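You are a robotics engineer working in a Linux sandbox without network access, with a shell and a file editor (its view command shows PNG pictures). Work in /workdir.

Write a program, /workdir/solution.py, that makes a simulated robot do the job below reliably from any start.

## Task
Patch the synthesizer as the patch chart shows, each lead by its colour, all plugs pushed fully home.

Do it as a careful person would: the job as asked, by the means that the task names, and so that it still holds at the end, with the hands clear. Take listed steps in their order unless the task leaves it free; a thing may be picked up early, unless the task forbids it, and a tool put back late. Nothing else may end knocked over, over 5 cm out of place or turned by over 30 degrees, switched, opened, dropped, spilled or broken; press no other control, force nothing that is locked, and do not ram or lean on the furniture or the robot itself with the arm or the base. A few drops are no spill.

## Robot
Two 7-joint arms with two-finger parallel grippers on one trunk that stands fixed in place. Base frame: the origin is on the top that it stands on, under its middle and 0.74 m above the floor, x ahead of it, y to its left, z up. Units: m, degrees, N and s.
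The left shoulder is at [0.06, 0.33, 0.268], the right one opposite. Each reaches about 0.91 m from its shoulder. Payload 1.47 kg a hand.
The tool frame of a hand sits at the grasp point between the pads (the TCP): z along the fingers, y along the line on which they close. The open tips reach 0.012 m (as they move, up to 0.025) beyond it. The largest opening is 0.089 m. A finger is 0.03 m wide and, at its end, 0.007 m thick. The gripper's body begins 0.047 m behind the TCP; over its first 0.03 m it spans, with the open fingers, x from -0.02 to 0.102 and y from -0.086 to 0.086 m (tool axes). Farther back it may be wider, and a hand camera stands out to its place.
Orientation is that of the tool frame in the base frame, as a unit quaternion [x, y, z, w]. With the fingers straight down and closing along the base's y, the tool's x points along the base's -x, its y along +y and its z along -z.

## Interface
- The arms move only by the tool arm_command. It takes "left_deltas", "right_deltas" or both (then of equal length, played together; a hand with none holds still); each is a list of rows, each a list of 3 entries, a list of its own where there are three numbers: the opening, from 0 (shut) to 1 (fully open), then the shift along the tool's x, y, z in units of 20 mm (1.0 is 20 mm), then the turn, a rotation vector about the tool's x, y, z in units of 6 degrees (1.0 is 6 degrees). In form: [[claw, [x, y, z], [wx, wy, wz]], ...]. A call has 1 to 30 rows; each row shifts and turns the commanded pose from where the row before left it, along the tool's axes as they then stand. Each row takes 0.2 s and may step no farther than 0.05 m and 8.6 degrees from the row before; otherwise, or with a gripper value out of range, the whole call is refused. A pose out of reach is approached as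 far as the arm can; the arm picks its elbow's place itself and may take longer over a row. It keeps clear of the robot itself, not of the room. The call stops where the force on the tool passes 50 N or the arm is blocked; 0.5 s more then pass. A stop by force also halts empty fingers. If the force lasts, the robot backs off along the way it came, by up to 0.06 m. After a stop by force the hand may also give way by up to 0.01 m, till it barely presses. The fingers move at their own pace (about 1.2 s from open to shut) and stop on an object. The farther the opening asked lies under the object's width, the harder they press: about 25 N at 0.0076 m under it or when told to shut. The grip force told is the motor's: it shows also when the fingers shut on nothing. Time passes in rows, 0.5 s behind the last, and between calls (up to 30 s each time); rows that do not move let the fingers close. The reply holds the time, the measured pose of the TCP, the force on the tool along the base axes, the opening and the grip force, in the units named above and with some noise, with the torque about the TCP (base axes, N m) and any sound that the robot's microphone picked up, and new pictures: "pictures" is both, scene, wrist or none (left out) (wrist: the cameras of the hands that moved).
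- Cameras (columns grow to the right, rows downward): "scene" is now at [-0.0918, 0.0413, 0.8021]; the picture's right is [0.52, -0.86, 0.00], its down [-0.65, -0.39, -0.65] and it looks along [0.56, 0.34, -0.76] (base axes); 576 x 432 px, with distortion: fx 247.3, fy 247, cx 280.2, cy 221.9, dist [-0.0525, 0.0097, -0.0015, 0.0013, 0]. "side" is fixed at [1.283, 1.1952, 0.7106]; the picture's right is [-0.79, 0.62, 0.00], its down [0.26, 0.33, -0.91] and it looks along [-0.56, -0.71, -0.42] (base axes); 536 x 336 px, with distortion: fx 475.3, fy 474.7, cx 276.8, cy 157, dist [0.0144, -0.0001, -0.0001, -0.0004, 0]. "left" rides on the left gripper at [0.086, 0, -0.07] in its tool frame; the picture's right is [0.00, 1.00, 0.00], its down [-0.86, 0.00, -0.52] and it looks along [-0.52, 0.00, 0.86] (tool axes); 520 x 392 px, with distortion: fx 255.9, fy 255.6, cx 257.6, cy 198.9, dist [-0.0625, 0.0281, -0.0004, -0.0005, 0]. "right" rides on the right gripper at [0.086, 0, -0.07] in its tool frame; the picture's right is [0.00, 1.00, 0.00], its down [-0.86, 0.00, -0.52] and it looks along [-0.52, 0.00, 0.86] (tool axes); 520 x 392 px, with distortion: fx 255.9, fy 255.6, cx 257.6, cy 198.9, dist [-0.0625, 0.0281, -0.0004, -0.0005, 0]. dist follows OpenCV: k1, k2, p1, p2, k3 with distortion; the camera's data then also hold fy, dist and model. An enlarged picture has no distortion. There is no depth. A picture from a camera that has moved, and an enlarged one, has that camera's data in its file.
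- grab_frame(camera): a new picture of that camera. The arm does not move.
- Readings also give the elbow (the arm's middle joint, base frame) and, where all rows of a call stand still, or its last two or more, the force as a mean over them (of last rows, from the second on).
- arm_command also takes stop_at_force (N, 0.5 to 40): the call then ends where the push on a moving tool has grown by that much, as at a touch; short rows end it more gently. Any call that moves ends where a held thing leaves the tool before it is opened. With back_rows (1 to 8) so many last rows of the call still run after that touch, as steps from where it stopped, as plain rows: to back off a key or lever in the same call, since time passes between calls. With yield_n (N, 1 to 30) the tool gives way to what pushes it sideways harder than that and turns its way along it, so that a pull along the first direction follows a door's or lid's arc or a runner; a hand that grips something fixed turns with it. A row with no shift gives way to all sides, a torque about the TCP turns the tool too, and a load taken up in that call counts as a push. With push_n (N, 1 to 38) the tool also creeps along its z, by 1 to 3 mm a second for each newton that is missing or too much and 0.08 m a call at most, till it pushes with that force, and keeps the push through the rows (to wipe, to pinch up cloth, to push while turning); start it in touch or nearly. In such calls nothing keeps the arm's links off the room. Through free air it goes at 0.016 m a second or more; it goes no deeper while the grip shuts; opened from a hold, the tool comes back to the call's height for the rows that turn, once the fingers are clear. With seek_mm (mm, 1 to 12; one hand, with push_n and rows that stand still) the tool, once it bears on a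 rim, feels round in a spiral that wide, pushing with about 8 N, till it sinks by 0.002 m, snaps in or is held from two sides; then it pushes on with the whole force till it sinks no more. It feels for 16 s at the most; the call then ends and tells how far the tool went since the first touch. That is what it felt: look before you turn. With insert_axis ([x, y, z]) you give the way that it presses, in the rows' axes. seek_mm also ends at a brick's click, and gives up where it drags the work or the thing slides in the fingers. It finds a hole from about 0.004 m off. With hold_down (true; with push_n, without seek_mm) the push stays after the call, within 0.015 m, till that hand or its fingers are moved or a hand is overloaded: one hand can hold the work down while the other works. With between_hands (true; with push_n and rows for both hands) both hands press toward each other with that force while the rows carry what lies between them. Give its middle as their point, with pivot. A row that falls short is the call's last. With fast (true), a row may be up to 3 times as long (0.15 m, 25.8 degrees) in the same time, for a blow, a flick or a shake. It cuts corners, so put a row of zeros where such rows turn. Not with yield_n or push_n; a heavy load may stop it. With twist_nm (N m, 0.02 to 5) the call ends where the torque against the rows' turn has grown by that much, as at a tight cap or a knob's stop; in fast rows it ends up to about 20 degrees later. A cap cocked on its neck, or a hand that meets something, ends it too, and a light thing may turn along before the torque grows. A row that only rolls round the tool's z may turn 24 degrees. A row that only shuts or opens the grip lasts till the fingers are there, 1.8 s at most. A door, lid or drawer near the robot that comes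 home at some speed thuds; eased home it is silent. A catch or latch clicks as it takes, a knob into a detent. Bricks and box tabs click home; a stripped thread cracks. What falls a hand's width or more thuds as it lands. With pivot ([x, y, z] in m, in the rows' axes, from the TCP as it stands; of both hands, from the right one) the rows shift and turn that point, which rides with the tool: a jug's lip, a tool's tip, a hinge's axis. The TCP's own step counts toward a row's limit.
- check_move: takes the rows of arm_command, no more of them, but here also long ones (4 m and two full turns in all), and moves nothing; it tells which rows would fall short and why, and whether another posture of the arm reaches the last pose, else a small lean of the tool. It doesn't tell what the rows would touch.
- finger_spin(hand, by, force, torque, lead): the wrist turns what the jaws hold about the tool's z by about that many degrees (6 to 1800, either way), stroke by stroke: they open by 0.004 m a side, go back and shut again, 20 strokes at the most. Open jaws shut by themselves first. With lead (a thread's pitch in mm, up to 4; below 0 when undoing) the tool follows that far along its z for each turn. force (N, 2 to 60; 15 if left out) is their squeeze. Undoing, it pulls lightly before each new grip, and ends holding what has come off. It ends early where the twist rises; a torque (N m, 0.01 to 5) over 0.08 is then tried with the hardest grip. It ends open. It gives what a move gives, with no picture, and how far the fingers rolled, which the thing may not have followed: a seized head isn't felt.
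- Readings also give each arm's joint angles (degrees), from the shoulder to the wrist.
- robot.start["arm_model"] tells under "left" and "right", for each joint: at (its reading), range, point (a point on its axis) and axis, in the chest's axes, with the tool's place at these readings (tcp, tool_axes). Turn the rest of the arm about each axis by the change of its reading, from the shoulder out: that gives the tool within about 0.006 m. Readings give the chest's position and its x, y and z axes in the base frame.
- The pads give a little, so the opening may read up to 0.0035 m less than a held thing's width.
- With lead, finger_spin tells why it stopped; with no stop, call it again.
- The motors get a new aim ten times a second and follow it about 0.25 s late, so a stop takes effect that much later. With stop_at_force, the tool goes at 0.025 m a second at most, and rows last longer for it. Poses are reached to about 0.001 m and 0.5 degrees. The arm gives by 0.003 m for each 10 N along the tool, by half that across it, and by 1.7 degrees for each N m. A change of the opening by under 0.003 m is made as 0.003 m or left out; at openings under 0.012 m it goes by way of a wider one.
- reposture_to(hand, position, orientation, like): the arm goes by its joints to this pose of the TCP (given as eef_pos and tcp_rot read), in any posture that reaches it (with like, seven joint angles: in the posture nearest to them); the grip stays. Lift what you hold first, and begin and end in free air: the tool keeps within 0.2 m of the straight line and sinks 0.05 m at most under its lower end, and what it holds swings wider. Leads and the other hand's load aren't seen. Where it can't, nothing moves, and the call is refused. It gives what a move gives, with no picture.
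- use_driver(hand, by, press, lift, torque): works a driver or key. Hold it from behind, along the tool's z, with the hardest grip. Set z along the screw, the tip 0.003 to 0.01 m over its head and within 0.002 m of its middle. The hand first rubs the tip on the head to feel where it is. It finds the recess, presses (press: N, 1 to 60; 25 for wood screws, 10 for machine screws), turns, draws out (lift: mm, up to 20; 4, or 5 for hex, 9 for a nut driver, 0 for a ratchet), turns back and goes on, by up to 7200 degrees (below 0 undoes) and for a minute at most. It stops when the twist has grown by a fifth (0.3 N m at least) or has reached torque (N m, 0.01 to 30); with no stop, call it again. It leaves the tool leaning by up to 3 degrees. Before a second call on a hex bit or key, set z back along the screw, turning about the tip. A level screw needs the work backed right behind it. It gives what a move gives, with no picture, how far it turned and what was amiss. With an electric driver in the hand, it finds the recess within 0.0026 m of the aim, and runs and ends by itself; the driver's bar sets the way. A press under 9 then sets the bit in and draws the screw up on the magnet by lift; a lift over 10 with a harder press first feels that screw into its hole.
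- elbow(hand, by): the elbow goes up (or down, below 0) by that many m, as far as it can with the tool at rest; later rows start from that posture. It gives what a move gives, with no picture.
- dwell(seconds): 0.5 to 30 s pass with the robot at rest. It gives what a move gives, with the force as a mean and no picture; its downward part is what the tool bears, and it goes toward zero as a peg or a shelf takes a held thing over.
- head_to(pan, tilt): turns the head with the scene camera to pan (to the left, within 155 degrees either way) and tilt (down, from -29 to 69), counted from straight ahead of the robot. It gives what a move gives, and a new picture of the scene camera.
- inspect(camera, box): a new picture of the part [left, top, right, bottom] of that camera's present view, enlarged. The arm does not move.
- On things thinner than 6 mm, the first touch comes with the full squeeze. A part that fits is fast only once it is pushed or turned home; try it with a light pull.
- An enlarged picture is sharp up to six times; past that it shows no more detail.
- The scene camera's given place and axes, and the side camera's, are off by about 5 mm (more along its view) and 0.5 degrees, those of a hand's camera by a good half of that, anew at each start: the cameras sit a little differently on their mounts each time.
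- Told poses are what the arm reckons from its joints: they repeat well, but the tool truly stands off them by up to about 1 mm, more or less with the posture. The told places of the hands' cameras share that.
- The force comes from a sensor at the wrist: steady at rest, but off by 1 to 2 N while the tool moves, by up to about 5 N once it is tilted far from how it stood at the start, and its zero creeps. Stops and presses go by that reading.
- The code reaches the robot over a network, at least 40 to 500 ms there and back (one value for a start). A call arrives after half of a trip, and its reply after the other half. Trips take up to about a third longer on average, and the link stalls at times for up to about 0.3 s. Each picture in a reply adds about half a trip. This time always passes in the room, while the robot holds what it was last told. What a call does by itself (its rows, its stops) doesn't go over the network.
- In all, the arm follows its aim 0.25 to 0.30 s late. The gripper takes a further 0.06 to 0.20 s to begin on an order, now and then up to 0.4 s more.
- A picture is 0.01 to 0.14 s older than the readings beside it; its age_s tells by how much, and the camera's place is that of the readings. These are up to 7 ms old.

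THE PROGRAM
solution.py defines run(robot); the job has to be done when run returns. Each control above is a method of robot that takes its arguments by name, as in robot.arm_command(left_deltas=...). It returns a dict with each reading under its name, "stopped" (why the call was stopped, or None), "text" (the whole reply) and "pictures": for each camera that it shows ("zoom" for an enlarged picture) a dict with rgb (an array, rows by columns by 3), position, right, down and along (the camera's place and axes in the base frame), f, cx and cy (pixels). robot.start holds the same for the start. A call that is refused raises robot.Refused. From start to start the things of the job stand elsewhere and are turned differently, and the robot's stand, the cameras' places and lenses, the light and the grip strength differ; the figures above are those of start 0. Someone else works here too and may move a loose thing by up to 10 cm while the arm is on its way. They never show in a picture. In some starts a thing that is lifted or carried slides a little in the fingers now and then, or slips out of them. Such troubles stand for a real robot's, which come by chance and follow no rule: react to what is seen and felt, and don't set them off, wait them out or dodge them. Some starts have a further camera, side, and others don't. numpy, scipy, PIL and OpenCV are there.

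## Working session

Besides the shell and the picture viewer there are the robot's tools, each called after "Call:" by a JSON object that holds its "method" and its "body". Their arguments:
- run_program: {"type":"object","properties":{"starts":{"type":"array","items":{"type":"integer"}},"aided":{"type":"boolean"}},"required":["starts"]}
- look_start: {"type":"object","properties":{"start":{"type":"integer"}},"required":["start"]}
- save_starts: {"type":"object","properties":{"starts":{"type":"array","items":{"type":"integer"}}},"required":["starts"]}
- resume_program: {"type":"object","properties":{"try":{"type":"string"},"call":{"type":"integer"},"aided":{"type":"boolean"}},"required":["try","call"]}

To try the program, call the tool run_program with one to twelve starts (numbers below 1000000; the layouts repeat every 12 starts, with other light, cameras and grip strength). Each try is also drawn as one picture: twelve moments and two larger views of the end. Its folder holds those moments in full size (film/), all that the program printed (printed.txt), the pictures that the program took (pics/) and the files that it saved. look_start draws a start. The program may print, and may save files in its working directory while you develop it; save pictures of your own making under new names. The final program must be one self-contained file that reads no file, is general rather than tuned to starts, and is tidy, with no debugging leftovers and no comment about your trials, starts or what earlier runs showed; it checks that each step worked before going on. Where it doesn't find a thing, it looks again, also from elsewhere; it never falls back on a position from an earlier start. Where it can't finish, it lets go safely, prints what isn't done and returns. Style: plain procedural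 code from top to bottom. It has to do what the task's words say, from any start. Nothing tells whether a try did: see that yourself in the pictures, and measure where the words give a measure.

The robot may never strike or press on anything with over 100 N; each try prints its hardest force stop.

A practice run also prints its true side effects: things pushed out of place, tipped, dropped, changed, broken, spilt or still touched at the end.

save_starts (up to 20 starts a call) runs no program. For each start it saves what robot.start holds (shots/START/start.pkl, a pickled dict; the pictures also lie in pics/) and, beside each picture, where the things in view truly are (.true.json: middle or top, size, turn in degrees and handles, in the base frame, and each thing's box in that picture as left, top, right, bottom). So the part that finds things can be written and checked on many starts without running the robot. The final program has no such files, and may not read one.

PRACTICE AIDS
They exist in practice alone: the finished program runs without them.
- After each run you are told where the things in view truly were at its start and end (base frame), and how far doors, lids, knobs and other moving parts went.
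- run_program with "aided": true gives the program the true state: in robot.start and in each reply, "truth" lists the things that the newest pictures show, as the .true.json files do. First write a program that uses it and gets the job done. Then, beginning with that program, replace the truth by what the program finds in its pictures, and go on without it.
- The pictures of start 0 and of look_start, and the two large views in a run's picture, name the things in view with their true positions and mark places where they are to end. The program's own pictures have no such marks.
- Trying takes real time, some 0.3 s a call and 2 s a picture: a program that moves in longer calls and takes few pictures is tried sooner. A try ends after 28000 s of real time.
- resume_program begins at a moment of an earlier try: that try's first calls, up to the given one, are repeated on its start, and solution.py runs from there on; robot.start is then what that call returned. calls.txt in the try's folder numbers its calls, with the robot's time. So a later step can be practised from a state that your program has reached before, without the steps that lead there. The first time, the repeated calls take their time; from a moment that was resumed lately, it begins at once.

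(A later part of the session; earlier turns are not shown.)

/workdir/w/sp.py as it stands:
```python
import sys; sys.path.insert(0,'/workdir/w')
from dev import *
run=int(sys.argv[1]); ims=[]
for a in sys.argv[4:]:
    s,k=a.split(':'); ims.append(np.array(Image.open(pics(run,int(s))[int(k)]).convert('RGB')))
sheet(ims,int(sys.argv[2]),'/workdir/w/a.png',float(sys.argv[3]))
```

Call:
{"method": "run_program", "body": {"starts": [20412,31465,42518,53571,64624,75677,86730,97783,108836,119889,130942,141995]}}

```text
start 20412: the program ran to its end; ended at 1414 s after 1094 calls; force stops 0; side effects: none; picture: runs/035_start20412/film.png
truly, at the start (base frame, m): red patch lead middle [0.441, 0.655, 0.003]; red patch plug middle [0.497, 0.558, 0.007], turned -8.0 degrees; red patch plug middle [0.464, 0.545, 0.007], turned -150.0 degrees; yellow patch lead middle [0.617, -0.027, 0.015]; yellow patch plug middle [0.638, -0.137, 0.019], turned -7.0 degrees; yellow patch plug middle [0.602, -0.138, 0.019], turned -167.0 degrees; blue patch lead middle [0.612, 0.293, 0.015]; blue patch plug middle [0.632, 0.183, 0.019], turned -14.0 degrees; blue patch plug middle [0.596, 0.182, 0.019], turned -145.0 degrees; green patch lead middle [0.536, 0.292, 0.015]; green patch plug middle [0.557, 0.181, 0.019], turned -13.0 degrees; green patch plug middle [0.521, 0.18, 0.019], turned -160.0 degrees; orange patch lead middle [0.2, 0.58, 0.003]; orange patch plug middle [0.239, 0.475, 0.007], turned 2.0 degrees; orange patch plug middle [0.204, 0.468, 0.007], turned -157.0 degrees; purple patch lead middle [0.542, -0.028, 0.015]
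truly, at the end (base frame, m): red patch lead middle [0.561, -0.07, 0.033]; red patch plug middle [0.458, -0.126, 0.048], turned 91.0 degrees; red patch plug middle [0.457, -0.058, 0.048], turned 90.0 degrees; yellow patch lead middle [0.541, 0.028, 0.033]; yellow patch plug middle [0.458, -0.091, 0.048], turned 94.0 degrees; yellow patch plug middle [0.453, 0.146, 0.048], turned 96.0 degrees; blue patch lead middle [0.563, -0.005, 0.026]; blue patch plug middle [0.456, -0.024, 0.048], turned -91.0 degrees; blue patch plug middle [0.456, 0.01, 0.048], turned 93.0 degrees; green patch lead middle [0.549, 0.051, 0.043]; green patch plug middle [0.455, 0.044, 0.048], turned 80.0 degrees; green patch plug middle [0.454, 0.112, 0.048], turned -89.0 degrees; orange patch lead middle [0.558, 0.147, 0.031]; orange patch plug middle [0.455, 0.078, 0.048], turned -90.0 degrees; orange patch plug middle [0.452, 0.214, 0.048], turned -90.0 degrees; purple patch lead middle [0.556, 0.227, 0.037]
All leads are patched and every plug is home.

start 31465: the program ran to its end; ended at 1612 s after 1145 calls; force stops 0; side effects: none; picture: runs/035_start31465/film.png
truly, at the start (base frame, m): red patch lead middle [0.369, 0.52, 0.003]; red patch plug middle [0.444, 0.437, 0.007], turned 4.0 degrees; red patch plug middle [0.414, 0.417, 0.007], turned -138.0 degrees; yellow patch lead middle [0.613, -0.108, 0.015]; yellow patch plug middle [0.64, -0.217, 0.019], turned -4.0 degrees; yellow patch plug middle [0.604, -0.22, 0.019], turned -164.0 degrees; blue patch lead middle [0.588, 0.212, 0.015]; blue patch plug middle [0.615, 0.102, 0.019], turned -11.0 degrees; blue patch plug middle [0.579, 0.099, 0.019], turned -142.0 degrees; green patch lead middle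 [0.513, 0.206, 0.015]; green patch plug middle [0.54, 0.096, 0.019], turned -9.0 degrees; green patch plug middle [0.504, 0.093, 0.019], turned -157.0 degrees; orange patch lead middle [0.188, 0.472, 0.003]; orange patch plug middle [0.236, 0.371, 0.007], turned 8.0 degrees; orange patch plug middle [0.202, 0.361, 0.007], turned -152.0 degrees; purple patch lead middle [0.538, -0.114, 0.015]
truly, at the end (base frame, m): red patch lead middle [0.56, -0.089, 0.033]; red patch plug middle [0.584, -0.195, 0.019], turned 162.0 degrees; red patch plug middle [0.455, -0.148, 0.048], turned -86.0 degrees; yellow patch lead middle [0.612, -0.107, 0.015]; yellow patch plug middle [0.64, -0.216, 0.019], turned -11.0 degrees; yellow patch plug middle [0.605, -0.219, 0.019], turned -161.0 degrees; blue patch lead middle [0.56, 0.192, 0.017]; blue patch plug middle [0.668, 0.222, 0.008], turned 50.0 degrees; blue patch plug middle [0.588, 0.077, 0.019], turned 13.0 degrees; green patch lead middle [0.651, 0.092, 0.012]; green patch plug middle [0.594, 0.002, 0.02], turned 46.0 degrees; green patch plug middle [0.569, 0.017, 0.019], turned -51.0 degrees; orange patch lead middle [0.566, 0.078, 0.025]; orange patch plug middle [0.445, -0.012, 0.048], turned -86.0 degrees; orange patch plug middle [0.543, 0.239, 0.02], turned -144.0 degrees; purple patch lead middle [0.529, 0.082, 0.022]
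Setback: the green plug is not where it was seen.
Setback: the green plug is not where it was seen.
Setback: the green plug is not where it was seen.
Setback: the green plug is not where it was seen.
Setback: the green plug is not where it was seen.
Setback: the blue plug is not where it was seen.
Setback: the blue plug is not where it was seen.
Setback: the blue plug is not where it was seen.
Setback: the blue plug is not where it was seen.
Setback: the blue plug is not where it was seen.
Setback: the synthesizer has moved, so its jacks have to be counted anew.
Setback: the purple plug is not where it was seen.
Setback: the purple plug is not where it was seen.
Setback: the purple plug is not where it was seen.
Setback: the purple plug is not where it was seen.
Setback: the red plug is not where it was seen.
Setback: the red plug is not where it was seen.
Setback: the red plug is not where it was seen.
Setback: the red plug is not where it was seen.
Setback: the red plug is not where it was seen.
Setback: the red plug is not where it was seen.
Setback: the red plug is not where it was seen.
Setback: the red plug is not where it was seen.
Setback: the red plug is not where it was seen.
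Setback: the red plug is not where it was seen.
Setback: the orange plug is not where it was seen.
Setback: the orange plug is not where it was seen.
Setback: the orange plug is not where it was seen.
Setback: the orange plug is not where it was seen.
Setback: the orange plug is not where it was seen.
Setback: the orange plug is not where it was seen.
Setback: the orange plug is not where it was seen.
Setback: the orange plug is not where it was seen.
Setback: the orange lead offers no grip.
Setback: the orange plug is not where it was seen.
Not done: no red plug is in jack 1; no orange plug is in jack 11; no yellow plug is in jack 2; no yellow plug is in jack 9; no green plug is in jack 6; no green plug is in jack 8; no blue plug is in jack 4; no blue plug is in jack 5; no purple plug is in jack 10; no purple plug is in jack 12.

start 42518: the program ran to its end; ended at 1403 s after 1138 calls; force stops 0; side effects: none; picture: runs/035_start42518/film.png
truly, at the start (base frame, m): red patch lead middle [0.396, 0.498, 0.003]; red patch plug middle [0.449, 0.399, 0.007], turned -10.0 degrees; red patch plug middle [0.415, 0.387, 0.007], turned -153.0 degrees; yellow patch lead middle [0.61, -0.153, 0.015]; yellow patch plug middle [0.625, -0.264, 0.019], turned -10.0 degrees; yellow patch plug middle [0.589, -0.263, 0.019], turned -170.0 degrees; blue patch lead middle [0.62, 0.168, 0.015]; blue patch plug middle [0.635, 0.056, 0.019], turned -17.0 degrees; blue patch plug middle [0.599, 0.057, 0.019], turned -148.0 degrees; green patch lead middle [0.545, 0.17, 0.015]; green patch plug middle [0.56, 0.058, 0.019], turned -16.0 degrees; green patch plug middle [0.524, 0.059, 0.019], turned -163.0 degrees; orange patch lead middle [0.23, 0.513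, 0.003]; orange patch plug middle [0.23, 0.401, 0.007], turned -18.0 degrees; orange patch plug middle [0.195, 0.407, 0.007], turned -177.0 degrees; purple patch lead middle [0.535, -0.15, 0.015]
truly, at the end (base frame, m): red patch lead middle [0.555, -0.208, 0.029]; red patch plug middle [0.446, -0.244, 0.048], turned 91.0 degrees; red patch plug middle [0.448, -0.176, 0.048], turned -89.0 degrees; yellow patch lead middle [0.536, -0.09, 0.038]; yellow patch plug middle [0.447, -0.209, 0.048], turned 91.0 degrees; yellow patch plug middle [0.454, 0.028, 0.048], turned 104.0 degrees; blue patch lead middle [0.558, -0.126, 0.029]; blue patch plug middle [0.449, -0.142, 0.048], turned -105.0 degrees; blue patch plug middle [0.45, -0.108, 0.048], turned 90.0 degrees; green patch lead middle [0.551, -0.05, 0.037]; green patch plug middle [0.451, -0.074, 0.048], turned -90.0 degrees; green patch plug middle [0.453, -0.006, 0.048], turned 110.0 degrees; orange patch lead middle [0.561, 0.025, 0.043]; orange patch plug middle [0.452, -0.04, 0.048], turned -91.0 degrees; orange patch plug middle [0.456, 0.096, 0.048], turned -92.0 degrees; purple patch lead middle [0.551, 0.079, 0.034]
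All leads are patched and every plug is home.

start 53571: the program ran to its end; ended at 1329 s after 1126 calls; force stops 0; side effects: none; picture: runs/035_start53571/film.png
truly, at the start (base frame, m): red patch lead middle [0.432, 0.657, 0.003]; red patch plug middle [0.475, 0.553, 0.007], turned -16.0 degrees; red patch plug middle [0.44, 0.545, 0.007], turned -158.0 degrees; yellow patch lead middle [0.612, -0.03, 0.015]; yellow patch plug middle [0.624, -0.141, 0.019], turned -11.0 degrees; yellow patch plug middle [0.588, -0.139, 0.019], turned -172.0 degrees; blue patch lead middle [0.63, 0.29, 0.015]; blue patch plug middle [0.642, 0.178, 0.019], turned -18.0 degrees; blue patch plug middle [0.606, 0.18, 0.019], turned -150.0 degrees; green patch lead middle [0.555, 0.294, 0.015]; green patch plug middle [0.567, 0.182, 0.019], turned -17.0 degrees; green patch plug middle [0.531, 0.184, 0.019], turned -164.0 degrees; orange patch lead middle [0.221, 0.636, 0.003]; orange patch plug middle [0.276, 0.538, 0.007], turned 11.0 degrees; orange patch plug middle [0.242, 0.526, 0.007], turned -148.0 degrees; purple patch lead middle [0.537, -0.026, 0.015]
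truly, at the end (base frame, m): red patch lead middle [0.555, -0.076, 0.032]; red patch plug middle [0.446, -0.116, 0.048], turned 88.0 degrees; red patch plug middle [0.449, -0.048, 0.048], turned -90.0 degrees; yellow patch lead middle [0.54, 0.032, 0.035]; yellow patch plug middle [0.448, -0.082, 0.048], turned 90.0 degrees; yellow patch plug middle [0.461, 0.155, 0.048], turned -94.0 degrees; blue patch lead middle [0.56, -0.004, 0.029]; blue patch plug middle [0.451, -0.014, 0.048], turned -99.0 degrees; blue patch plug middle [0.453, 0.02, 0.048], turned 94.0 degrees; green patch lead middle [0.564, 0.073, 0.029]; green patch plug middle [0.455, 0.053, 0.048], turned -99.0 degrees; green patch plug middle [0.459, 0.121, 0.048], turned -94.0 degrees; orange patch lead middle [0.565, 0.15, 0.031]; orange patch plug middle [0.457, 0.088, 0.048], turned -87.0 degrees; orange patch plug middle [0.465, 0.223, 0.048], turned -94.0 degrees; purple patch lead middle [0.566, 0.211, 0.027]
All leads are patched and every plug is home.

start 64624: the program ran to its end; ended at 1309 s after 1113 calls; force stops 0; side effects: none; picture: runs/035_start64624/film.png
truly, at the start (base frame, m): red patch lead middle [0.525, 0.478, 0.003]; red patch plug middle [0.49, 0.372, 0.007], turned -56.0 degrees; red patch plug middle [0.458, 0.388, 0.007], turned 161.0 degrees; yellow patch lead middle [0.614, -0.194, 0.015]; yellow patch plug middle [0.637, -0.304, 0.019], turned -6.0 degrees; yellow patch plug middle [0.601, -0.306, 0.019], turned -166.0 degrees; blue patch lead middle [0.601, 0.126, 0.015]; blue patch plug middle [0.624, 0.016, 0.019], turned -13.0 degrees; blue patch plug middle [0.588, 0.014, 0.019], turned -144.0 degrees; green patch lead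 middle [0.526, 0.123, 0.015]; green patch plug middle [0.549, 0.012, 0.019], turned -12.0 degrees; green patch plug middle [0.513, 0.011, 0.019], turned -159.0 degrees; orange patch lead middle [0.371, 0.464, 0.003]; orange patch plug middle [0.341, 0.356, 0.007], turned -34.0 degrees; orange patch plug middle [0.308, 0.371, 0.007], turned 167.0 degrees; purple patch lead middle [0.539, -0.197, 0.015]
truly, at the end (base frame, m): red patch lead middle [0.553, -0.231, 0.033]; red patch plug middle [0.457, -0.296, 0.048], turned 96.0 degrees; red patch plug middle [0.454, -0.228, 0.048], turned -86.0 degrees; yellow patch lead middle [0.536, -0.141, 0.032]; yellow patch plug middle [0.455, -0.262, 0.048], turned 96.0 degrees; yellow patch plug middle [0.446, -0.025, 0.048], turned -91.0 degrees; blue patch lead middle [0.559, -0.168, 0.026]; blue patch plug middle [0.453, -0.194, 0.048], turned 96.0 degrees; blue patch plug middle [0.451, -0.16, 0.048], turned 101.0 degrees; green patch lead middle [0.553, -0.11, 0.037]; green patch plug middle [0.45, -0.126, 0.048], turned -90.0 degrees; green patch plug middle [0.447, -0.059, 0.048], turned -88.0 degrees; orange patch lead middle [0.551, -0.019, 0.033]; orange patch plug middle [0.449, -0.092, 0.048], turned 89.0 degrees; orange patch plug middle [0.443, 0.043, 0.048], turned -89.0 degrees; purple patch lead middle [0.551, 0.042, 0.029]
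All leads are patched and every plug is home.

start 75677: the program ran to its end; ended at 1778 s after 1162 calls; force stops 0; side effects: none; picture: runs/035_start75677/film.png
truly, at the start (base frame, m): red patch lead middle [0.466, 0.69, 0.003]; red patch plug middle [0.475, 0.578, 0.007], turned -24.0 degrees; red patch plug middle [0.439, 0.581, 0.007], turned -177.0 degrees; yellow patch lead middle [0.595, -0.025, 0.015]; yellow patch plug middle [0.611, -0.137, 0.019], turned -9.0 degrees; yellow patch plug middle [0.575, -0.136, 0.019], turned -170.0 degrees; blue patch lead middle [0.602, 0.295, 0.015]; blue patch plug middle [0.618, 0.183, 0.019], turned -16.0 degrees; blue patch plug middle [0.582, 0.184, 0.019], turned -148.0 degrees; green patch lead middle [0.527, 0.297, 0.015]; green patch plug middle [0.543, 0.185, 0.019], turned -15.0 degrees; green patch plug middle [0.507, 0.186, 0.019], turned -162.0 degrees; orange patch lead middle [0.218, 0.63, 0.003]; orange patch plug middle [0.27, 0.531, 0.007], turned 10.0 degrees; orange patch plug middle [0.236, 0.519, 0.007], turned -149.0 degrees; purple patch lead middle [0.52, -0.024, 0.015]
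truly, at the end (base frame, m): red patch lead middle [0.537, -0.066, 0.035]; red patch plug middle [0.431, -0.117, 0.048], turned 90.0 degrees; red patch plug middle [0.433, -0.049, 0.048], turned 86.0 degrees; yellow patch lead middle [0.521, 0.033, 0.038]; yellow patch plug middle [0.432, -0.083, 0.048], turned -91.0 degrees; yellow patch plug middle [0.437, 0.155, 0.048], turned -92.0 degrees; blue patch lead middle [0.529, -0.019, 0.034]; blue patch plug middle [0.433, -0.015, 0.048], turned 92.0 degrees; blue patch plug middle [0.434, 0.019, 0.048], turned -91.0 degrees; green patch lead middle [0.543, 0.076, 0.029]; green patch plug middle [0.435, 0.053, 0.048], turned 96.0 degrees; green patch plug middle [0.436, 0.121, 0.048], turned -93.0 degrees; orange patch lead middle [0.543, 0.151, 0.035]; orange patch plug middle [0.435, 0.087, 0.048], turned 87.0 degrees; orange patch plug middle [0.439, 0.223, 0.048], turned -92.0 degrees; purple patch lead middle [0.521, 0.224, 0.033]
Setback: jack 12 is not seen.
All leads are patched and every plug is home.

start 86730: the program ran to its end; ended at 1581 s after 1118 calls; force stops 0; side effects: none; picture: runs/035_start86730/film.png
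truly, at the start (base frame, m): red patch lead middle [0.468, 0.65, 0.003]; red patch plug middle [0.501, 0.542, 0.007], turned -21.0 degrees; red patch plug middle [0.465, 0.538, 0.007], turned -164.0 degrees; yellow patch lead middle [0.602, -0.012, 0.015]; yellow patch plug middle [0.621, -0.123, 0.019], turned -8.0 degrees; yellow patch plug middle [0.585, -0.123, 0.019], turned -168.0 degrees; blue patch lead middle [0.599, 0.308, 0.015]; blue patch plug middle [0.618, 0.197, 0.019], turned -15.0 degrees; blue patch plug middle [0.582, 0.197, 0.019], turned -146.0 degrees; green patch lead middle [0.524, 0.308, 0.015]; green patch plug middle [0.543, 0.197, 0.019], turned -13.0 degrees; green patch plug middle [0.507, 0.196, 0.019], turned -161.0 degrees; orange patch lead middle [0.268, 0.627, 0.003]; orange patch plug middle [0.293, 0.517, 0.007], turned -5.0 degrees; orange patch plug middle [0.257, 0.515, 0.007], turned -164.0 degrees; purple patch lead middle [0.527, -0.013, 0.015]
truly, at the end (base frame, m): red patch lead middle [0.546, -0.057, 0.033]; red patch plug middle [0.441, -0.109, 0.048], turned 91.0 degrees; red patch plug middle [0.441, -0.041, 0.048], turned 89.0 degrees; yellow patch lead middle [0.526, 0.045, 0.036]; yellow patch plug middle [0.441, -0.075, 0.048], turned 94.0 degrees; yellow patch plug middle [0.439, 0.163, 0.048], turned -91.0 degrees; blue patch lead middle [0.548, 0.015, 0.029]; blue patch plug middle [0.44, -0.007, 0.048], turned 98.0 degrees; blue patch plug middle [0.44, 0.027, 0.048], turned 124.0 degrees; green patch lead middle [0.547, 0.085, 0.029]; green patch plug middle [0.44, 0.061, 0.048], turned -123.0 degrees; green patch plug middle [0.439, 0.129, 0.048], turned -91.0 degrees; orange patch lead middle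 [0.546, 0.163, 0.04]; orange patch plug middle [0.441, 0.095, 0.048], turned 89.0 degrees; orange patch plug middle [0.438, 0.231, 0.048], turned -91.0 degrees; purple patch lead middle [0.539, 0.227, 0.034]
All leads are patched and every plug is home.

start 97783: the program ran to its end; ended at 1779 s after 1213 calls; force stops 0; side effects: none; picture: runs/035_start97783/film.png
truly, at the start (base frame, m): red patch lead middle [0.416, 0.591, 0.005]; red patch plug middle [0.433, 0.479, 0.007], turned -180.0 degrees; red patch plug middle [0.399, 0.481, 0.007], turned 177.0 degrees; yellow patch lead middle [0.609, -0.14, 0.015]; yellow patch plug middle [0.627, -0.251, 0.019], turned -8.0 degrees; yellow patch plug middle [0.591, -0.251, 0.019], turned -169.0 degrees; blue patch lead middle [0.611, 0.18, 0.015]; blue patch plug middle [0.628, 0.069, 0.019], turned -15.0 degrees; blue patch plug middle [0.592, 0.069, 0.019], turned -147.0 degrees; green patch lead middle [0.536, 0.18, 0.015]; green patch plug middle [0.553, 0.069, 0.019], turned -14.0 degrees; green patch plug middle [0.517, 0.069, 0.019], turned -161.0 degrees; orange patch lead middle [0.369, 0.511, 0.003]; orange patch plug middle [0.349, 0.401, 0.007], turned -32.0 degrees; orange patch plug middle [0.314, 0.412, 0.007], turned -61.0 degrees; purple patch lead middle [0.534, -0.14, 0.015]
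truly, at the end (base frame, m): red patch lead middle [0.546, -0.175, 0.039]; red patch plug middle [0.447, -0.235, 0.048], turned 90.0 degrees; red patch plug middle [0.447, -0.167, 0.048], turned 89.0 degrees; yellow patch lead middle [0.534, -0.081, 0.038]; yellow patch plug middle [0.447, -0.201, 0.048], turned 92.0 degrees; yellow patch plug middle [0.448, 0.037, 0.048], turned -94.0 degrees; blue patch lead middle [0.556, -0.114, 0.03]; blue patch plug middle [0.447, -0.133, 0.048], turned 92.0 degrees; blue patch plug middle [0.448, -0.099, 0.048], turned 94.0 degrees; green patch lead middle [0.555, -0.037, 0.03]; green patch plug middle [0.448, -0.065, 0.048], turned 94.0 degrees; green patch plug middle [0.448, 0.003, 0.048], turned -91.0 degrees; orange patch lead middle [0.555, 0.036, 0.04]; orange patch plug middle [0.448, -0.031, 0.048], turned 89.0 degrees; orange patch plug middle [0.449, 0.105, 0.048], turned -90.0 degrees; purple patch lead middle [0.541, 0.089, 0.034]
Setback: the fingers do not get down to the green plug.
Setback: the fingers do not get down to the green plug.
All leads are patched and every plug is home.

start 108836: the program ran to its end; ended at 1520 s after 1118 calls; force stops 0; side effects: none; picture: runs/035_start108836/film.png
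truly, at the start (base frame, m): red patch lead middle [0.465, 0.664, 0.003]; red patch plug middle [0.445, 0.554, 0.007], turned -49.0 degrees; red patch plug middle [0.411, 0.566, 0.007], turned 169.0 degrees; yellow patch lead middle [0.593, 0.001, 0.015]; yellow patch plug middle [0.612, -0.11, 0.019], turned -8.0 degrees; yellow patch plug middle [0.576, -0.11, 0.019], turned -168.0 degrees; blue patch lead middle [0.593, 0.321, 0.015]; blue patch plug middle [0.612, 0.21, 0.019], turned -15.0 degrees; blue patch plug middle [0.576, 0.21, 0.019], turned -146.0 degrees; green patch lead middle [0.518, 0.321, 0.015]; green patch plug middle [0.536, 0.21, 0.019], turned -14.0 degrees; green patch plug middle [0.501, 0.21, 0.019], turned -161.0 degrees; orange patch lead middle [0.283, 0.603, 0.003]; orange patch plug middle [0.278, 0.491, 0.007], turned -21.0 degrees; orange patch plug middle [0.243, 0.498, 0.007], turned -180.0 degrees; purple patch lead middle [0.518, 0.001, 0.015]
truly, at the end (base frame, m): red patch lead middle [0.539, -0.047, 0.032]; red patch plug middle [0.432, -0.095, 0.048], turned 90.0 degrees; red patch plug middle [0.432, -0.027, 0.048], turned 88.0 degrees; yellow patch lead middle [0.518, 0.058, 0.037]; yellow patch plug middle [0.432, -0.061, 0.048], turned 101.0 degrees; yellow patch plug middle [0.432, 0.177, 0.048], turned -91.0 degrees; blue patch lead middle [0.54, 0.029, 0.029]; blue patch plug middle [0.432, 0.007, 0.048], turned -100.0 degrees; blue patch plug middle [0.432, 0.041, 0.048], turned 93.0 degrees; green patch lead middle [0.54, 0.101, 0.03]; green patch plug middle [0.432, 0.075, 0.048], turned -103.0 degrees; green patch plug middle [0.432, 0.143, 0.048], turned -91.0 degrees; orange patch lead middle [0.538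, 0.176, 0.038]; orange patch plug middle [0.432, 0.109, 0.048], turned 94.0 degrees; orange patch plug middle [0.432, 0.245, 0.048], turned -91.0 degrees; purple patch lead middle [0.532, 0.238, 0.034]
All leads are patched and every plug is home.

start 119889: the program ran to its end; ended at 1528 s after 1105 calls; force stops 0; side effects: none; picture: runs/035_start119889/film.png
truly, at the start (base frame, m): red patch lead middle [0.482, 0.686, 0.003]; red patch plug middle [0.49, 0.574, 0.007], turned -33.0 degrees; red patch plug middle [0.454, 0.577, 0.007], turned -177.0 degrees; yellow patch lead middle [0.617, -0.014, 0.015]; yellow patch plug middle [0.631, -0.126, 0.019], turned -10.0 degrees; yellow patch plug middle [0.595, -0.124, 0.019], turned -171.0 degrees; blue patch lead middle [0.63, 0.306, 0.015]; blue patch plug middle [0.644, 0.194, 0.019], turned -18.0 degrees; blue patch plug middle [0.608, 0.196, 0.019], turned -149.0 degrees; green patch lead middle [0.555, 0.309, 0.015]; green patch plug middle [0.569, 0.197, 0.019], turned -16.0 degrees; green patch plug middle [0.533, 0.199, 0.019], turned -163.0 degrees; orange patch lead middle [0.25, 0.605, 0.003]; orange patch plug middle [0.261, 0.493, 0.007], turned -12.0 degrees; orange patch plug middle [0.225, 0.495, 0.007], turned -171.0 degrees; purple patch lead middle [0.542, -0.011, 0.015]
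truly, at the end (base frame, m): red patch lead middle [0.56, -0.058, 0.032]; red patch plug middle [0.453, -0.103, 0.048], turned 89.0 degrees; red patch plug middle [0.455, -0.035, 0.048], turned 85.0 degrees; yellow patch lead middle [0.544, 0.047, 0.037]; yellow patch plug middle [0.454, -0.069, 0.048], turned 90.0 degrees; yellow patch plug middle [0.463, 0.169, 0.048], turned -94.0 degrees; blue patch lead middle [0.565, 0.015, 0.029]; blue patch plug middle [0.457, -0.001, 0.048], turned 90.0 degrees; blue patch plug middle [0.458, 0.033, 0.048], turned -154.0 degrees; green patch lead middle [0.568, 0.09, 0.03]; green patch plug middle [0.459, 0.067, 0.048], turned 92.0 degrees; green patch plug middle [0.462, 0.135, 0.048], turned -93.0 degrees; orange patch lead middle [0.568, 0.163, 0.033]; orange patch plug middle [0.46, 0.101, 0.048], turned 88.0 degrees; orange patch plug middle [0.466, 0.237, 0.048], turned -94.0 degrees; purple patch lead middle [0.573, 0.228, 0.03]
All leads are patched and every plug is home.

start 130942: the program ran to its end; ended at 1696 s after 1126 calls; force stops 0; side effects: none; picture: runs/035_start130942/film.png
truly, at the start (base frame, m): red patch lead middle [0.423, 0.474, 0.003]; red patch plug middle [0.462, 0.369, 0.007], turned -18.0 degrees; red patch plug middle [0.427, 0.362, 0.007], turned -160.0 degrees; yellow patch lead middle [0.621, -0.2, 0.015]; yellow patch plug middle [0.637, -0.311, 0.019], turned -10.0 degrees; yellow patch plug middle [0.601, -0.31, 0.019], turned -170.0 degrees; blue patch lead middle [0.63, 0.121, 0.015]; blue patch plug middle [0.645, 0.009, 0.019], turned -17.0 degrees; blue patch plug middle [0.609, 0.01, 0.019], turned -148.0 degrees; green patch lead middle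 [0.555, 0.122, 0.015]; green patch plug middle [0.57, 0.011, 0.019], turned -15.0 degrees; green patch plug middle [0.534, 0.012, 0.019], turned -163.0 degrees; orange patch lead middle [0.308, 0.387, 0.003]; orange patch plug middle [0.3, 0.275, 0.007], turned -22.0 degrees; orange patch plug middle [0.265, 0.284, 0.007], turned 179.0 degrees; purple patch lead middle [0.546, -0.198, 0.015]
truly, at the end (base frame, m): red patch lead middle [0.565, -0.253, 0.029]; red patch plug middle [0.456, -0.29, 0.048], turned 92.0 degrees; red patch plug middle [0.459, -0.223, 0.048], turned -91.0 degrees; yellow patch lead middle [0.546, -0.139, 0.035]; yellow patch plug middle [0.457, -0.256, 0.048], turned 91.0 degrees; yellow patch plug middle [0.464, -0.019, 0.048], turned 89.0 degrees; blue patch lead middle [0.567, -0.169, 0.027]; blue patch plug middle [0.459, -0.189, 0.048], turned -94.0 degrees; blue patch plug middle [0.46, -0.154, 0.048], turned -95.0 degrees; green patch lead middle [0.57, -0.091, 0.028]; green patch plug middle [0.461, -0.121, 0.048], turned -99.0 degrees; green patch plug middle [0.463, -0.053, 0.048], turned -95.0 degrees; orange patch lead middle [0.569, -0.022, 0.033]; orange patch plug middle [0.462, -0.086, 0.048], turned 90.0 degrees; orange patch plug middle [0.465, 0.049, 0.048], turned -93.0 degrees; purple patch lead middle [0.571, 0.033, 0.03]
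All leads are patched and every plug is home.

start 141995: the program ran to its end; ended at 1402 s after 1080 calls; force stops 0; side effects: none; picture: runs/035_start141995/film.png
truly, at the start (base frame, m): red patch lead middle [0.451, 0.545, 0.003]; red patch plug middle [0.467, 0.434, 0.007], turned -29.0 degrees; red patch plug middle [0.431, 0.435, 0.007], turned -172.0 degrees; yellow patch lead middle [0.612, -0.136, 0.015]; yellow patch plug middle [0.63, -0.247, 0.019], turned -8.0 degrees; yellow patch plug middle [0.594, -0.247, 0.019], turned -169.0 degrees; blue patch lead middle [0.613, 0.184, 0.015]; blue patch plug middle [0.631, 0.073, 0.019], turned -15.0 degrees; blue patch plug middle [0.595, 0.073, 0.019], turned -146.0 degrees; green patch lead middle [0.538, 0.184, 0.015]; green patch plug middle [0.556, 0.073, 0.019], turned -14.0 degrees; green patch plug middle [0.52, 0.073, 0.019], turned -161.0 degrees; orange patch lead middle [0.204, 0.523, 0.003]; orange patch plug middle [0.272, 0.433, 0.007], turned 19.0 degrees; orange patch plug middle [0.241, 0.416, 0.007], turned -140.0 degrees; purple patch lead middle [0.537, -0.136, 0.015]
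truly, at the end (base frame, m): red patch lead middle [0.555, -0.179, 0.033]; red patch plug middle [0.451, -0.231, 0.048], turned 90.0 degrees; red patch plug middle [0.45, -0.163, 0.048], turned 87.0 degrees; yellow patch lead middle [0.537, -0.076, 0.036]; yellow patch plug middle [0.45, -0.197, 0.048], turned 97.0 degrees; yellow patch plug middle [0.451, 0.041, 0.048], turned -112.0 degrees; blue patch lead middle [0.559, -0.11, 0.029]; blue patch plug middle [0.451, -0.129, 0.048], turned 92.0 degrees; blue patch plug middle [0.451, -0.095, 0.048], turned 104.0 degrees; green patch lead middle [0.55, -0.036, 0.035]; green patch plug middle [0.451, -0.061, 0.048], turned 90.0 degrees; green patch plug middle [0.451, 0.007, 0.048], turned 93.0 degrees; orange patch lead middle [0.557, 0.041, 0.041]; orange patch plug middle [0.451, -0.027, 0.048], turned 89.0 degrees; orange patch plug middle [0.451, 0.109, 0.048], turned -89.0 degrees; purple patch lead middle [0.541, 0.095, 0.034]
All leads are patched and every plug is home.
```

```bash
cd /workdir; ls runs/035_start31465/pics | grep png | sort -n | head -40 | tr '\n' ' '; python3 w/sp.py 035 4 0.85 31465:0 31465:2 31465:3 31465:4 31465:6 31465:7 31465:8 31465:10 31465:11 31465:12 31465:13 31465:14
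```

```text
000_left.png 000_right.png 000_scene.png 000_side.png 009_left.png 010_zoom.png 016_zoom.png 021_zoom.png 029_scene.png 030_zoom.png 032_left.png 035_scene.png 036_zoom.png 037_zoom.png 038_zoom.png 039_left.png 040_right.png 045_left.png 050_scene.png 051_zoom.png 052_zoom.png 053_zoom.png 054_left.png 055_right.png 060_left.png 065_scene.png 066_zoom.png 067_zoom.png 068_zoom.png 069_left.png 070_right.png 074_left.png 077_left.png 079_left.png 081_left.png 084_left.png 109_scene.png 110_zoom.png 111_zoom.png 112_zoom.png 
```

View /workdir/w/a.png

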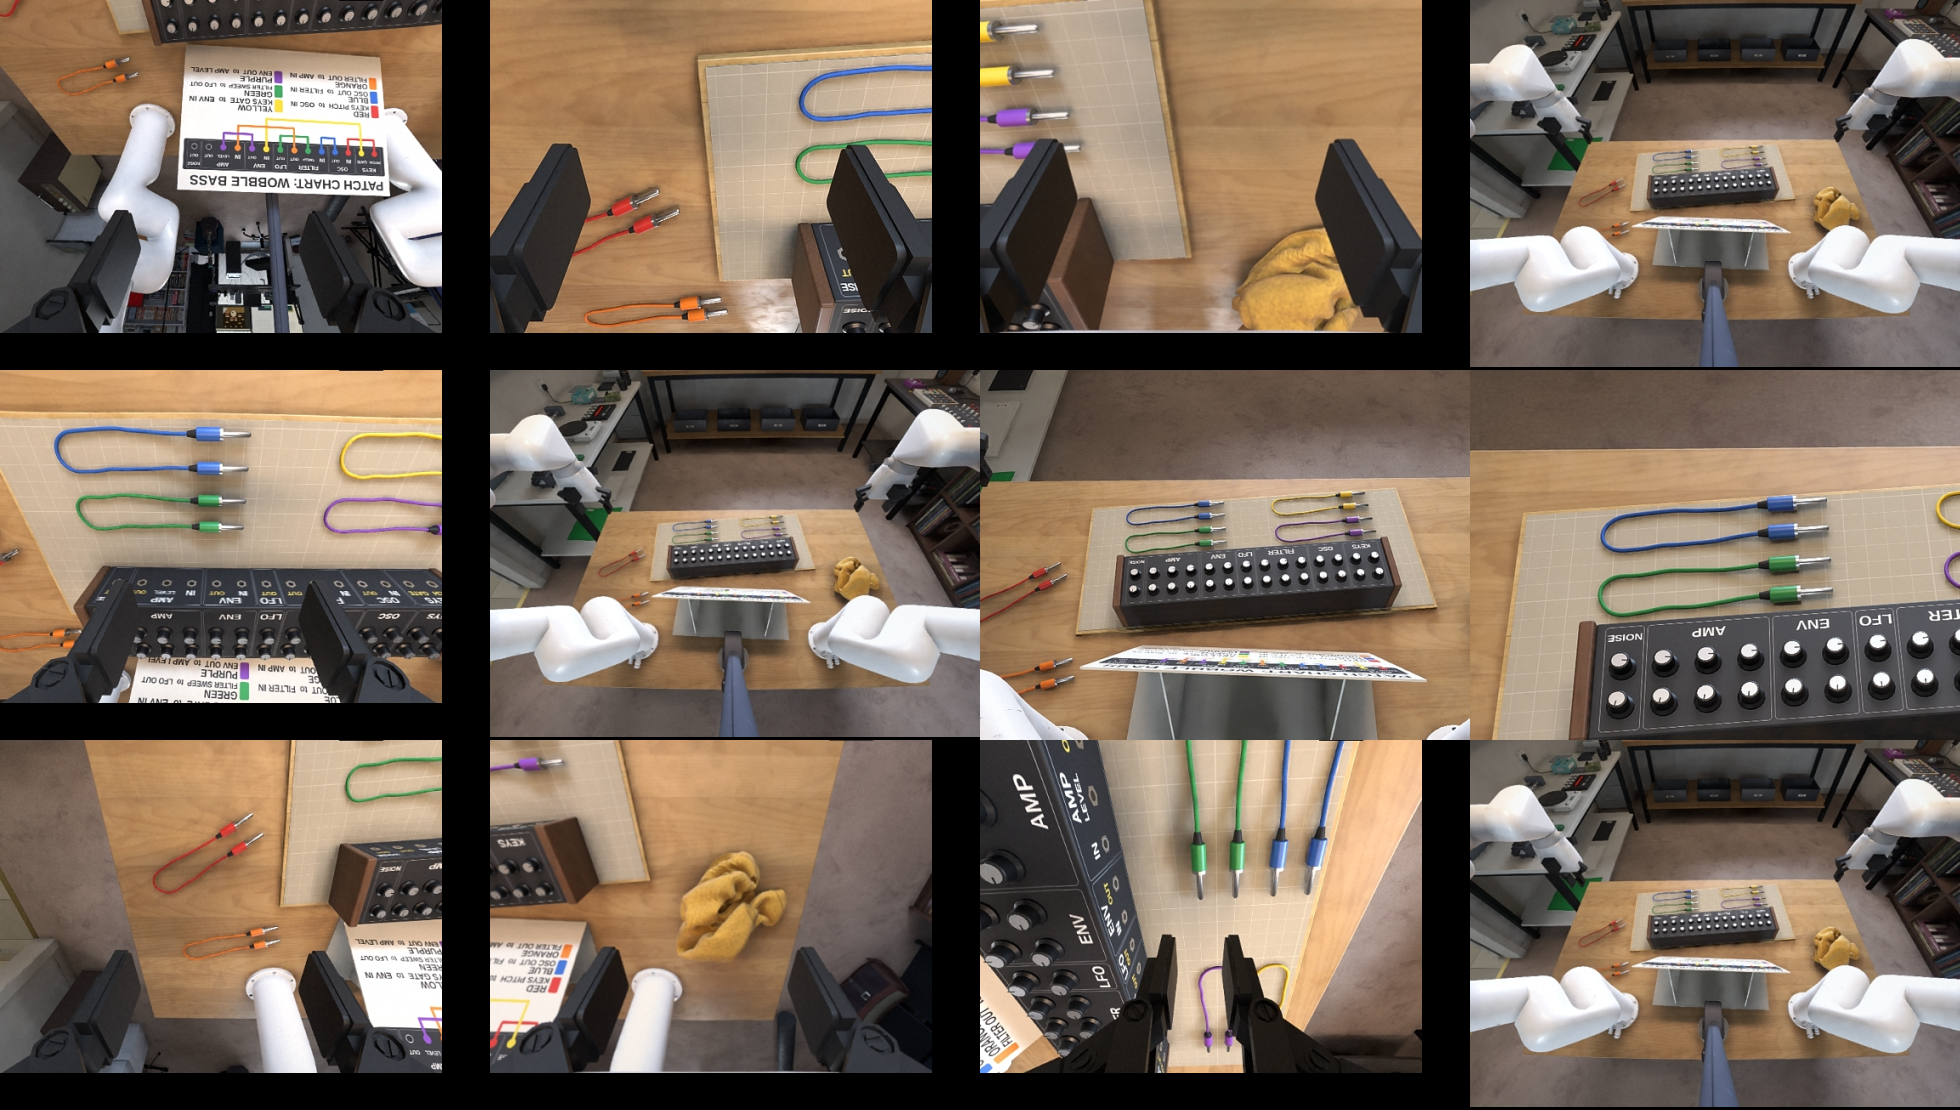

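```bash
cd /workdir && cmp solution.py w/final_v1.py && echo same && cat src/h_survey.py
```

```text
same
# ---------------------------------------------------------------- looking round

def look_from(hand, place, yaw):
    swing(hand, leaning_posture(hand, np.array(place, float), yaw))
    return photo(hand)


def find_synthesizer(scene):
    return find_case(close_up("scene", scene, [[x, y, 0.0] for x in (0.3, 0.7) for y in (-0.4, 0.45)]))


def learn_chart():
    """Read the chart with a hand's camera, from other places if need be."""
    for hand, aside, tilt in (("left", 0.14, 22.0), ("right", 0.14, 22.0), ("left", 0.10, 28.0), ("right", 0.18, 16.0)):
        go(hand, (0.364, aside * SIDE[hand], 0.447), tool_down(0.0, tilt))
        view = photo(hand)
        dots = np.array([place for _, place in chart_dots(view)])
        reading = None
        if len(dots) > 3:
            _, middle, along = best_line(dots, 0.004)
            reading = read_chart(close_up(hand, view, [middle + 0.26 * along, middle - 0.26 * along]))
        park(hand)
        if reading:
            S["jacks"], S["chart"] = reading
            return
    raise Setback("the chart could not be read")


def learn_camera(hand):
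    """Find how a hand's camera sits from its open fingers, held over the bare table."""
    set_grip(hand, FULL_OPENING)
    for x, y in ((0.64, 0.36), (0.60, 0.48), (0.52, 0.60)):
        go(hand, (x, y * SIDE[hand], 0.16), tool_down(0.0))
        offset = camera_offset(enlarged(hand, [90, 135, 430, 391]), *pose(hand))
        log("offset", hand, offset)  #DEV
        if offset is not None:
            S["offset"][hand] = S["offset"][hand] + offset
            return


def learn_panel():
    """Find the synthesizer from afar, then its jacks from close by, and set the scene camera right by them."""
    for pan, tilt in ((0.0, 58.0), (8.0, 54.0), (-8.0, 62.0)):
        park_both()
        scene = call("head_to", pan=pan, tilt=tilt)["pictures"]["scene"]
        rough = find_synthesizer(scene)
        if rough is None:
            continue
        for hand in HANDS:
            view = look_from(hand, on_panel(0.22 + 0.1 * SIDE[hand], 0.12, 0.2, rough), rough[1])
            park(hand)
            for out in (0.0, 0.012, -0.012, 0.024, -0.024):
                panel = fit_panel(view, (on_panel(0.0, out, 0.0, rough), rough[1]), 0.02, 5)
                if panel is not None:
                    set_panel(fit_panel(view, panel, 0.02, 5) or panel)
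                    shift = (row_ends(S["panel"]) - row_ends(rough)).mean(axis=0)
                    S["offset"]["scene"] = optics(scene)[2] @ np.r_[shift, 0.0]
                    S["case"] = rough[0] + np.r_[shift, 0.0], rough[1]
                    return
    raise Setback("the synthesizer's jacks were not found")


def set_panel(panel, doubt=0.002):
    S["panel"], S["doubt"] = (panel[0] * [1.0, 1.0, 0.0], panel[1]), doubt


def sight_panel(hand):
    """A view from a hand near the panel; the empty jacks in it tell anew where the panel is."""
    view = photo(hand)
    panel = fit_panel(view, S["panel"], S["doubt"])
    if panel is not None:
        set_panel(panel)
    return view


def follow_case(scene):
    """Notice if the synthesizer has been moved."""
    case = find_synthesizer(scene)
    if case is not None:
        if np.abs(row_ends(case) - row_ends(S["case"])).max() > 0.007:
            log("SYNTH MOVED", case, S["case"])  #DEV
            set_panel(case, 0.006)
        S["case"] = case


def note_clutter(views):
    """The places in front of the panel where each colour lies."""
    along, out = level(S["panel"][1] + 90.0), level(S["panel"][1])
    places = grid(on_panel(0.0, 0.0, MAT_HEIGHT + 0.003), along, out,
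                  np.arange(-0.12, 0.56, 0.002), np.arange(0.03, 0.22, 0.002))
    S["clutter"] = {}
    for colour in COLOURS:
        seen = [sample(view, purity(view, colour), places, -1) > 0 for view in views]
        S["clutter"][colour] = places[np.any(seen, axis=0)]


def clutter(place, colour):
    """How much of the other leads lies round a place; a loose cable under it counts about one, a patched one three."""
    total = 0.0
    for name, places in S["clutter"].items():
        if name != colour:
            nearness = np.exp(-((places - place)[:, :2] ** 2).sum(axis=1) / 0.032 ** 2)
            total += nearness.sum() / (58.0 if open_jacks(name) else 19.0)
    return total


def is_loose(plug, view):
    """Whether a sighting lies on the table, and neither in a jack nor on the case."""
    way = unit(plug["centre"] - view["position"])
    for jack, colour in S["home"].items():
        barrel = on_panel(jack * PITCH, -COLLAR, JACK_HEIGHT)
        if colour == plug["colour"] and np.linalg.norm(np.cross(barrel - view["position"], way)) < 0.016:
            return False
    x, y, _ = plug["centre"]
    return 0.1 < x < 0.74 and abs(y) < 0.8 and not over_case(plug["centre"])


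def loose_plugs(views, colour):
    return distinct([plug for view in views for plug in plugs_in(view, colour, np.mean(LYING_HEIGHTS))
                     if is_loose(plug, view)])[:len(open_jacks(colour))]


def open_jacks(colour):
    return [jack for jack in S["jacks"][colour] if jack not in S["home"]]


def survey():
    """With both arms out of the way, the loose plugs of each lead that is not patched yet."""
    park_both()
    scene = photo("scene")
    follow_case(scene)
    views = [close_up("scene", scene, [on_panel(along, out, 0.02) for along in span for out in (0.0, 0.24)])
             for span in ((-0.1, 0.25), (0.2, 0.55))]
    note_clutter(views)
    views += [photo(hand) for hand in HANDS]
    loose = {colour: loose_plugs(views, colour) for colour in COLOURS if open_jacks(colour)}
    for colour, plugs in loose.items():  #DEV
        log("loose", colour, [(*np.round(from_panel(p["centre"])[:2], 3).tolist(), round(wrap(heading(p["axis"]) - S["panel"][1])), round(float(p["likeness"]), 1)) for p in plugs])  #DEV
    return loose


def whereabouts(colour, plugs):
    """A place among what is known of a lead; it is searched for if there is nothing."""
    places = [plug["centre"] for plug in plugs] + tethers(colour)
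    if len(S["clutter"][colour]) > 30:
        places.append(S["clutter"][colour].mean(axis=0))
    places = places or [plug["centre"] for plug in search(colour)[:1]]
    if not places:
        raise Setback(f"the {colour} lead is not in sight")
    along, out, _ = from_panel(np.mean(places, axis=0))
    return on_panel(along, max(out, 0.1) if -0.15 < along < 0.6 else out, 0.0)


def look_round(near):
    """Views of a place from several sides."""
    views, yaw = [], S["panel"][1]
    hand = "left" if near[1] > 0.0 else "right"
    set_grip(hand, FULL_OPENING)
    for aside, out, tilt in ((0.1, 0.06, 0.0), (0.07, -0.07, -25.0), (0.0, 0.0, -10.0), (-0.07, -0.07, -25.0),
                             (-0.1, 0.06, 0.0)):
        place = near + SIDE[hand] * aside * level(yaw + 90.0) + out * level(yaw) + 0.19 * UP
        joints = best_posture(hand, place, tool_down(yaw, tilt))
        if joints is not None:
            swing(hand, joints)
            views.append(photo(hand))
    park(hand)
    return views


def search(colour):
    """Look for a lead's loose plugs with the hands' cameras, all over the table."""
    found = []
    for x, y, z, yaw in ((0.56, 0.08, 0.2, 0.0), (0.56, 0.24, 0.2, 0.0), (0.56, 0.42, 0.28, 0.0),
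                         (0.45, 0.6, 0.32, 60.0), (0.33, 0.55, 0.3, 90.0), (0.4, 0.18, 0.3, 60.0)):
        for hand in HANDS:
            joints = leaning_posture(hand, np.array([x, y * SIDE[hand], z]), yaw * SIDE[hand])
            if joints is not None:
                swing(hand, joints)
                found = distinct(found + loose_plugs([photo(hand)], colour))
                park(hand)
            if any(plug["likeness"] > 3.1 and not tries(plug) for plug in found):
                return found
    return found
```

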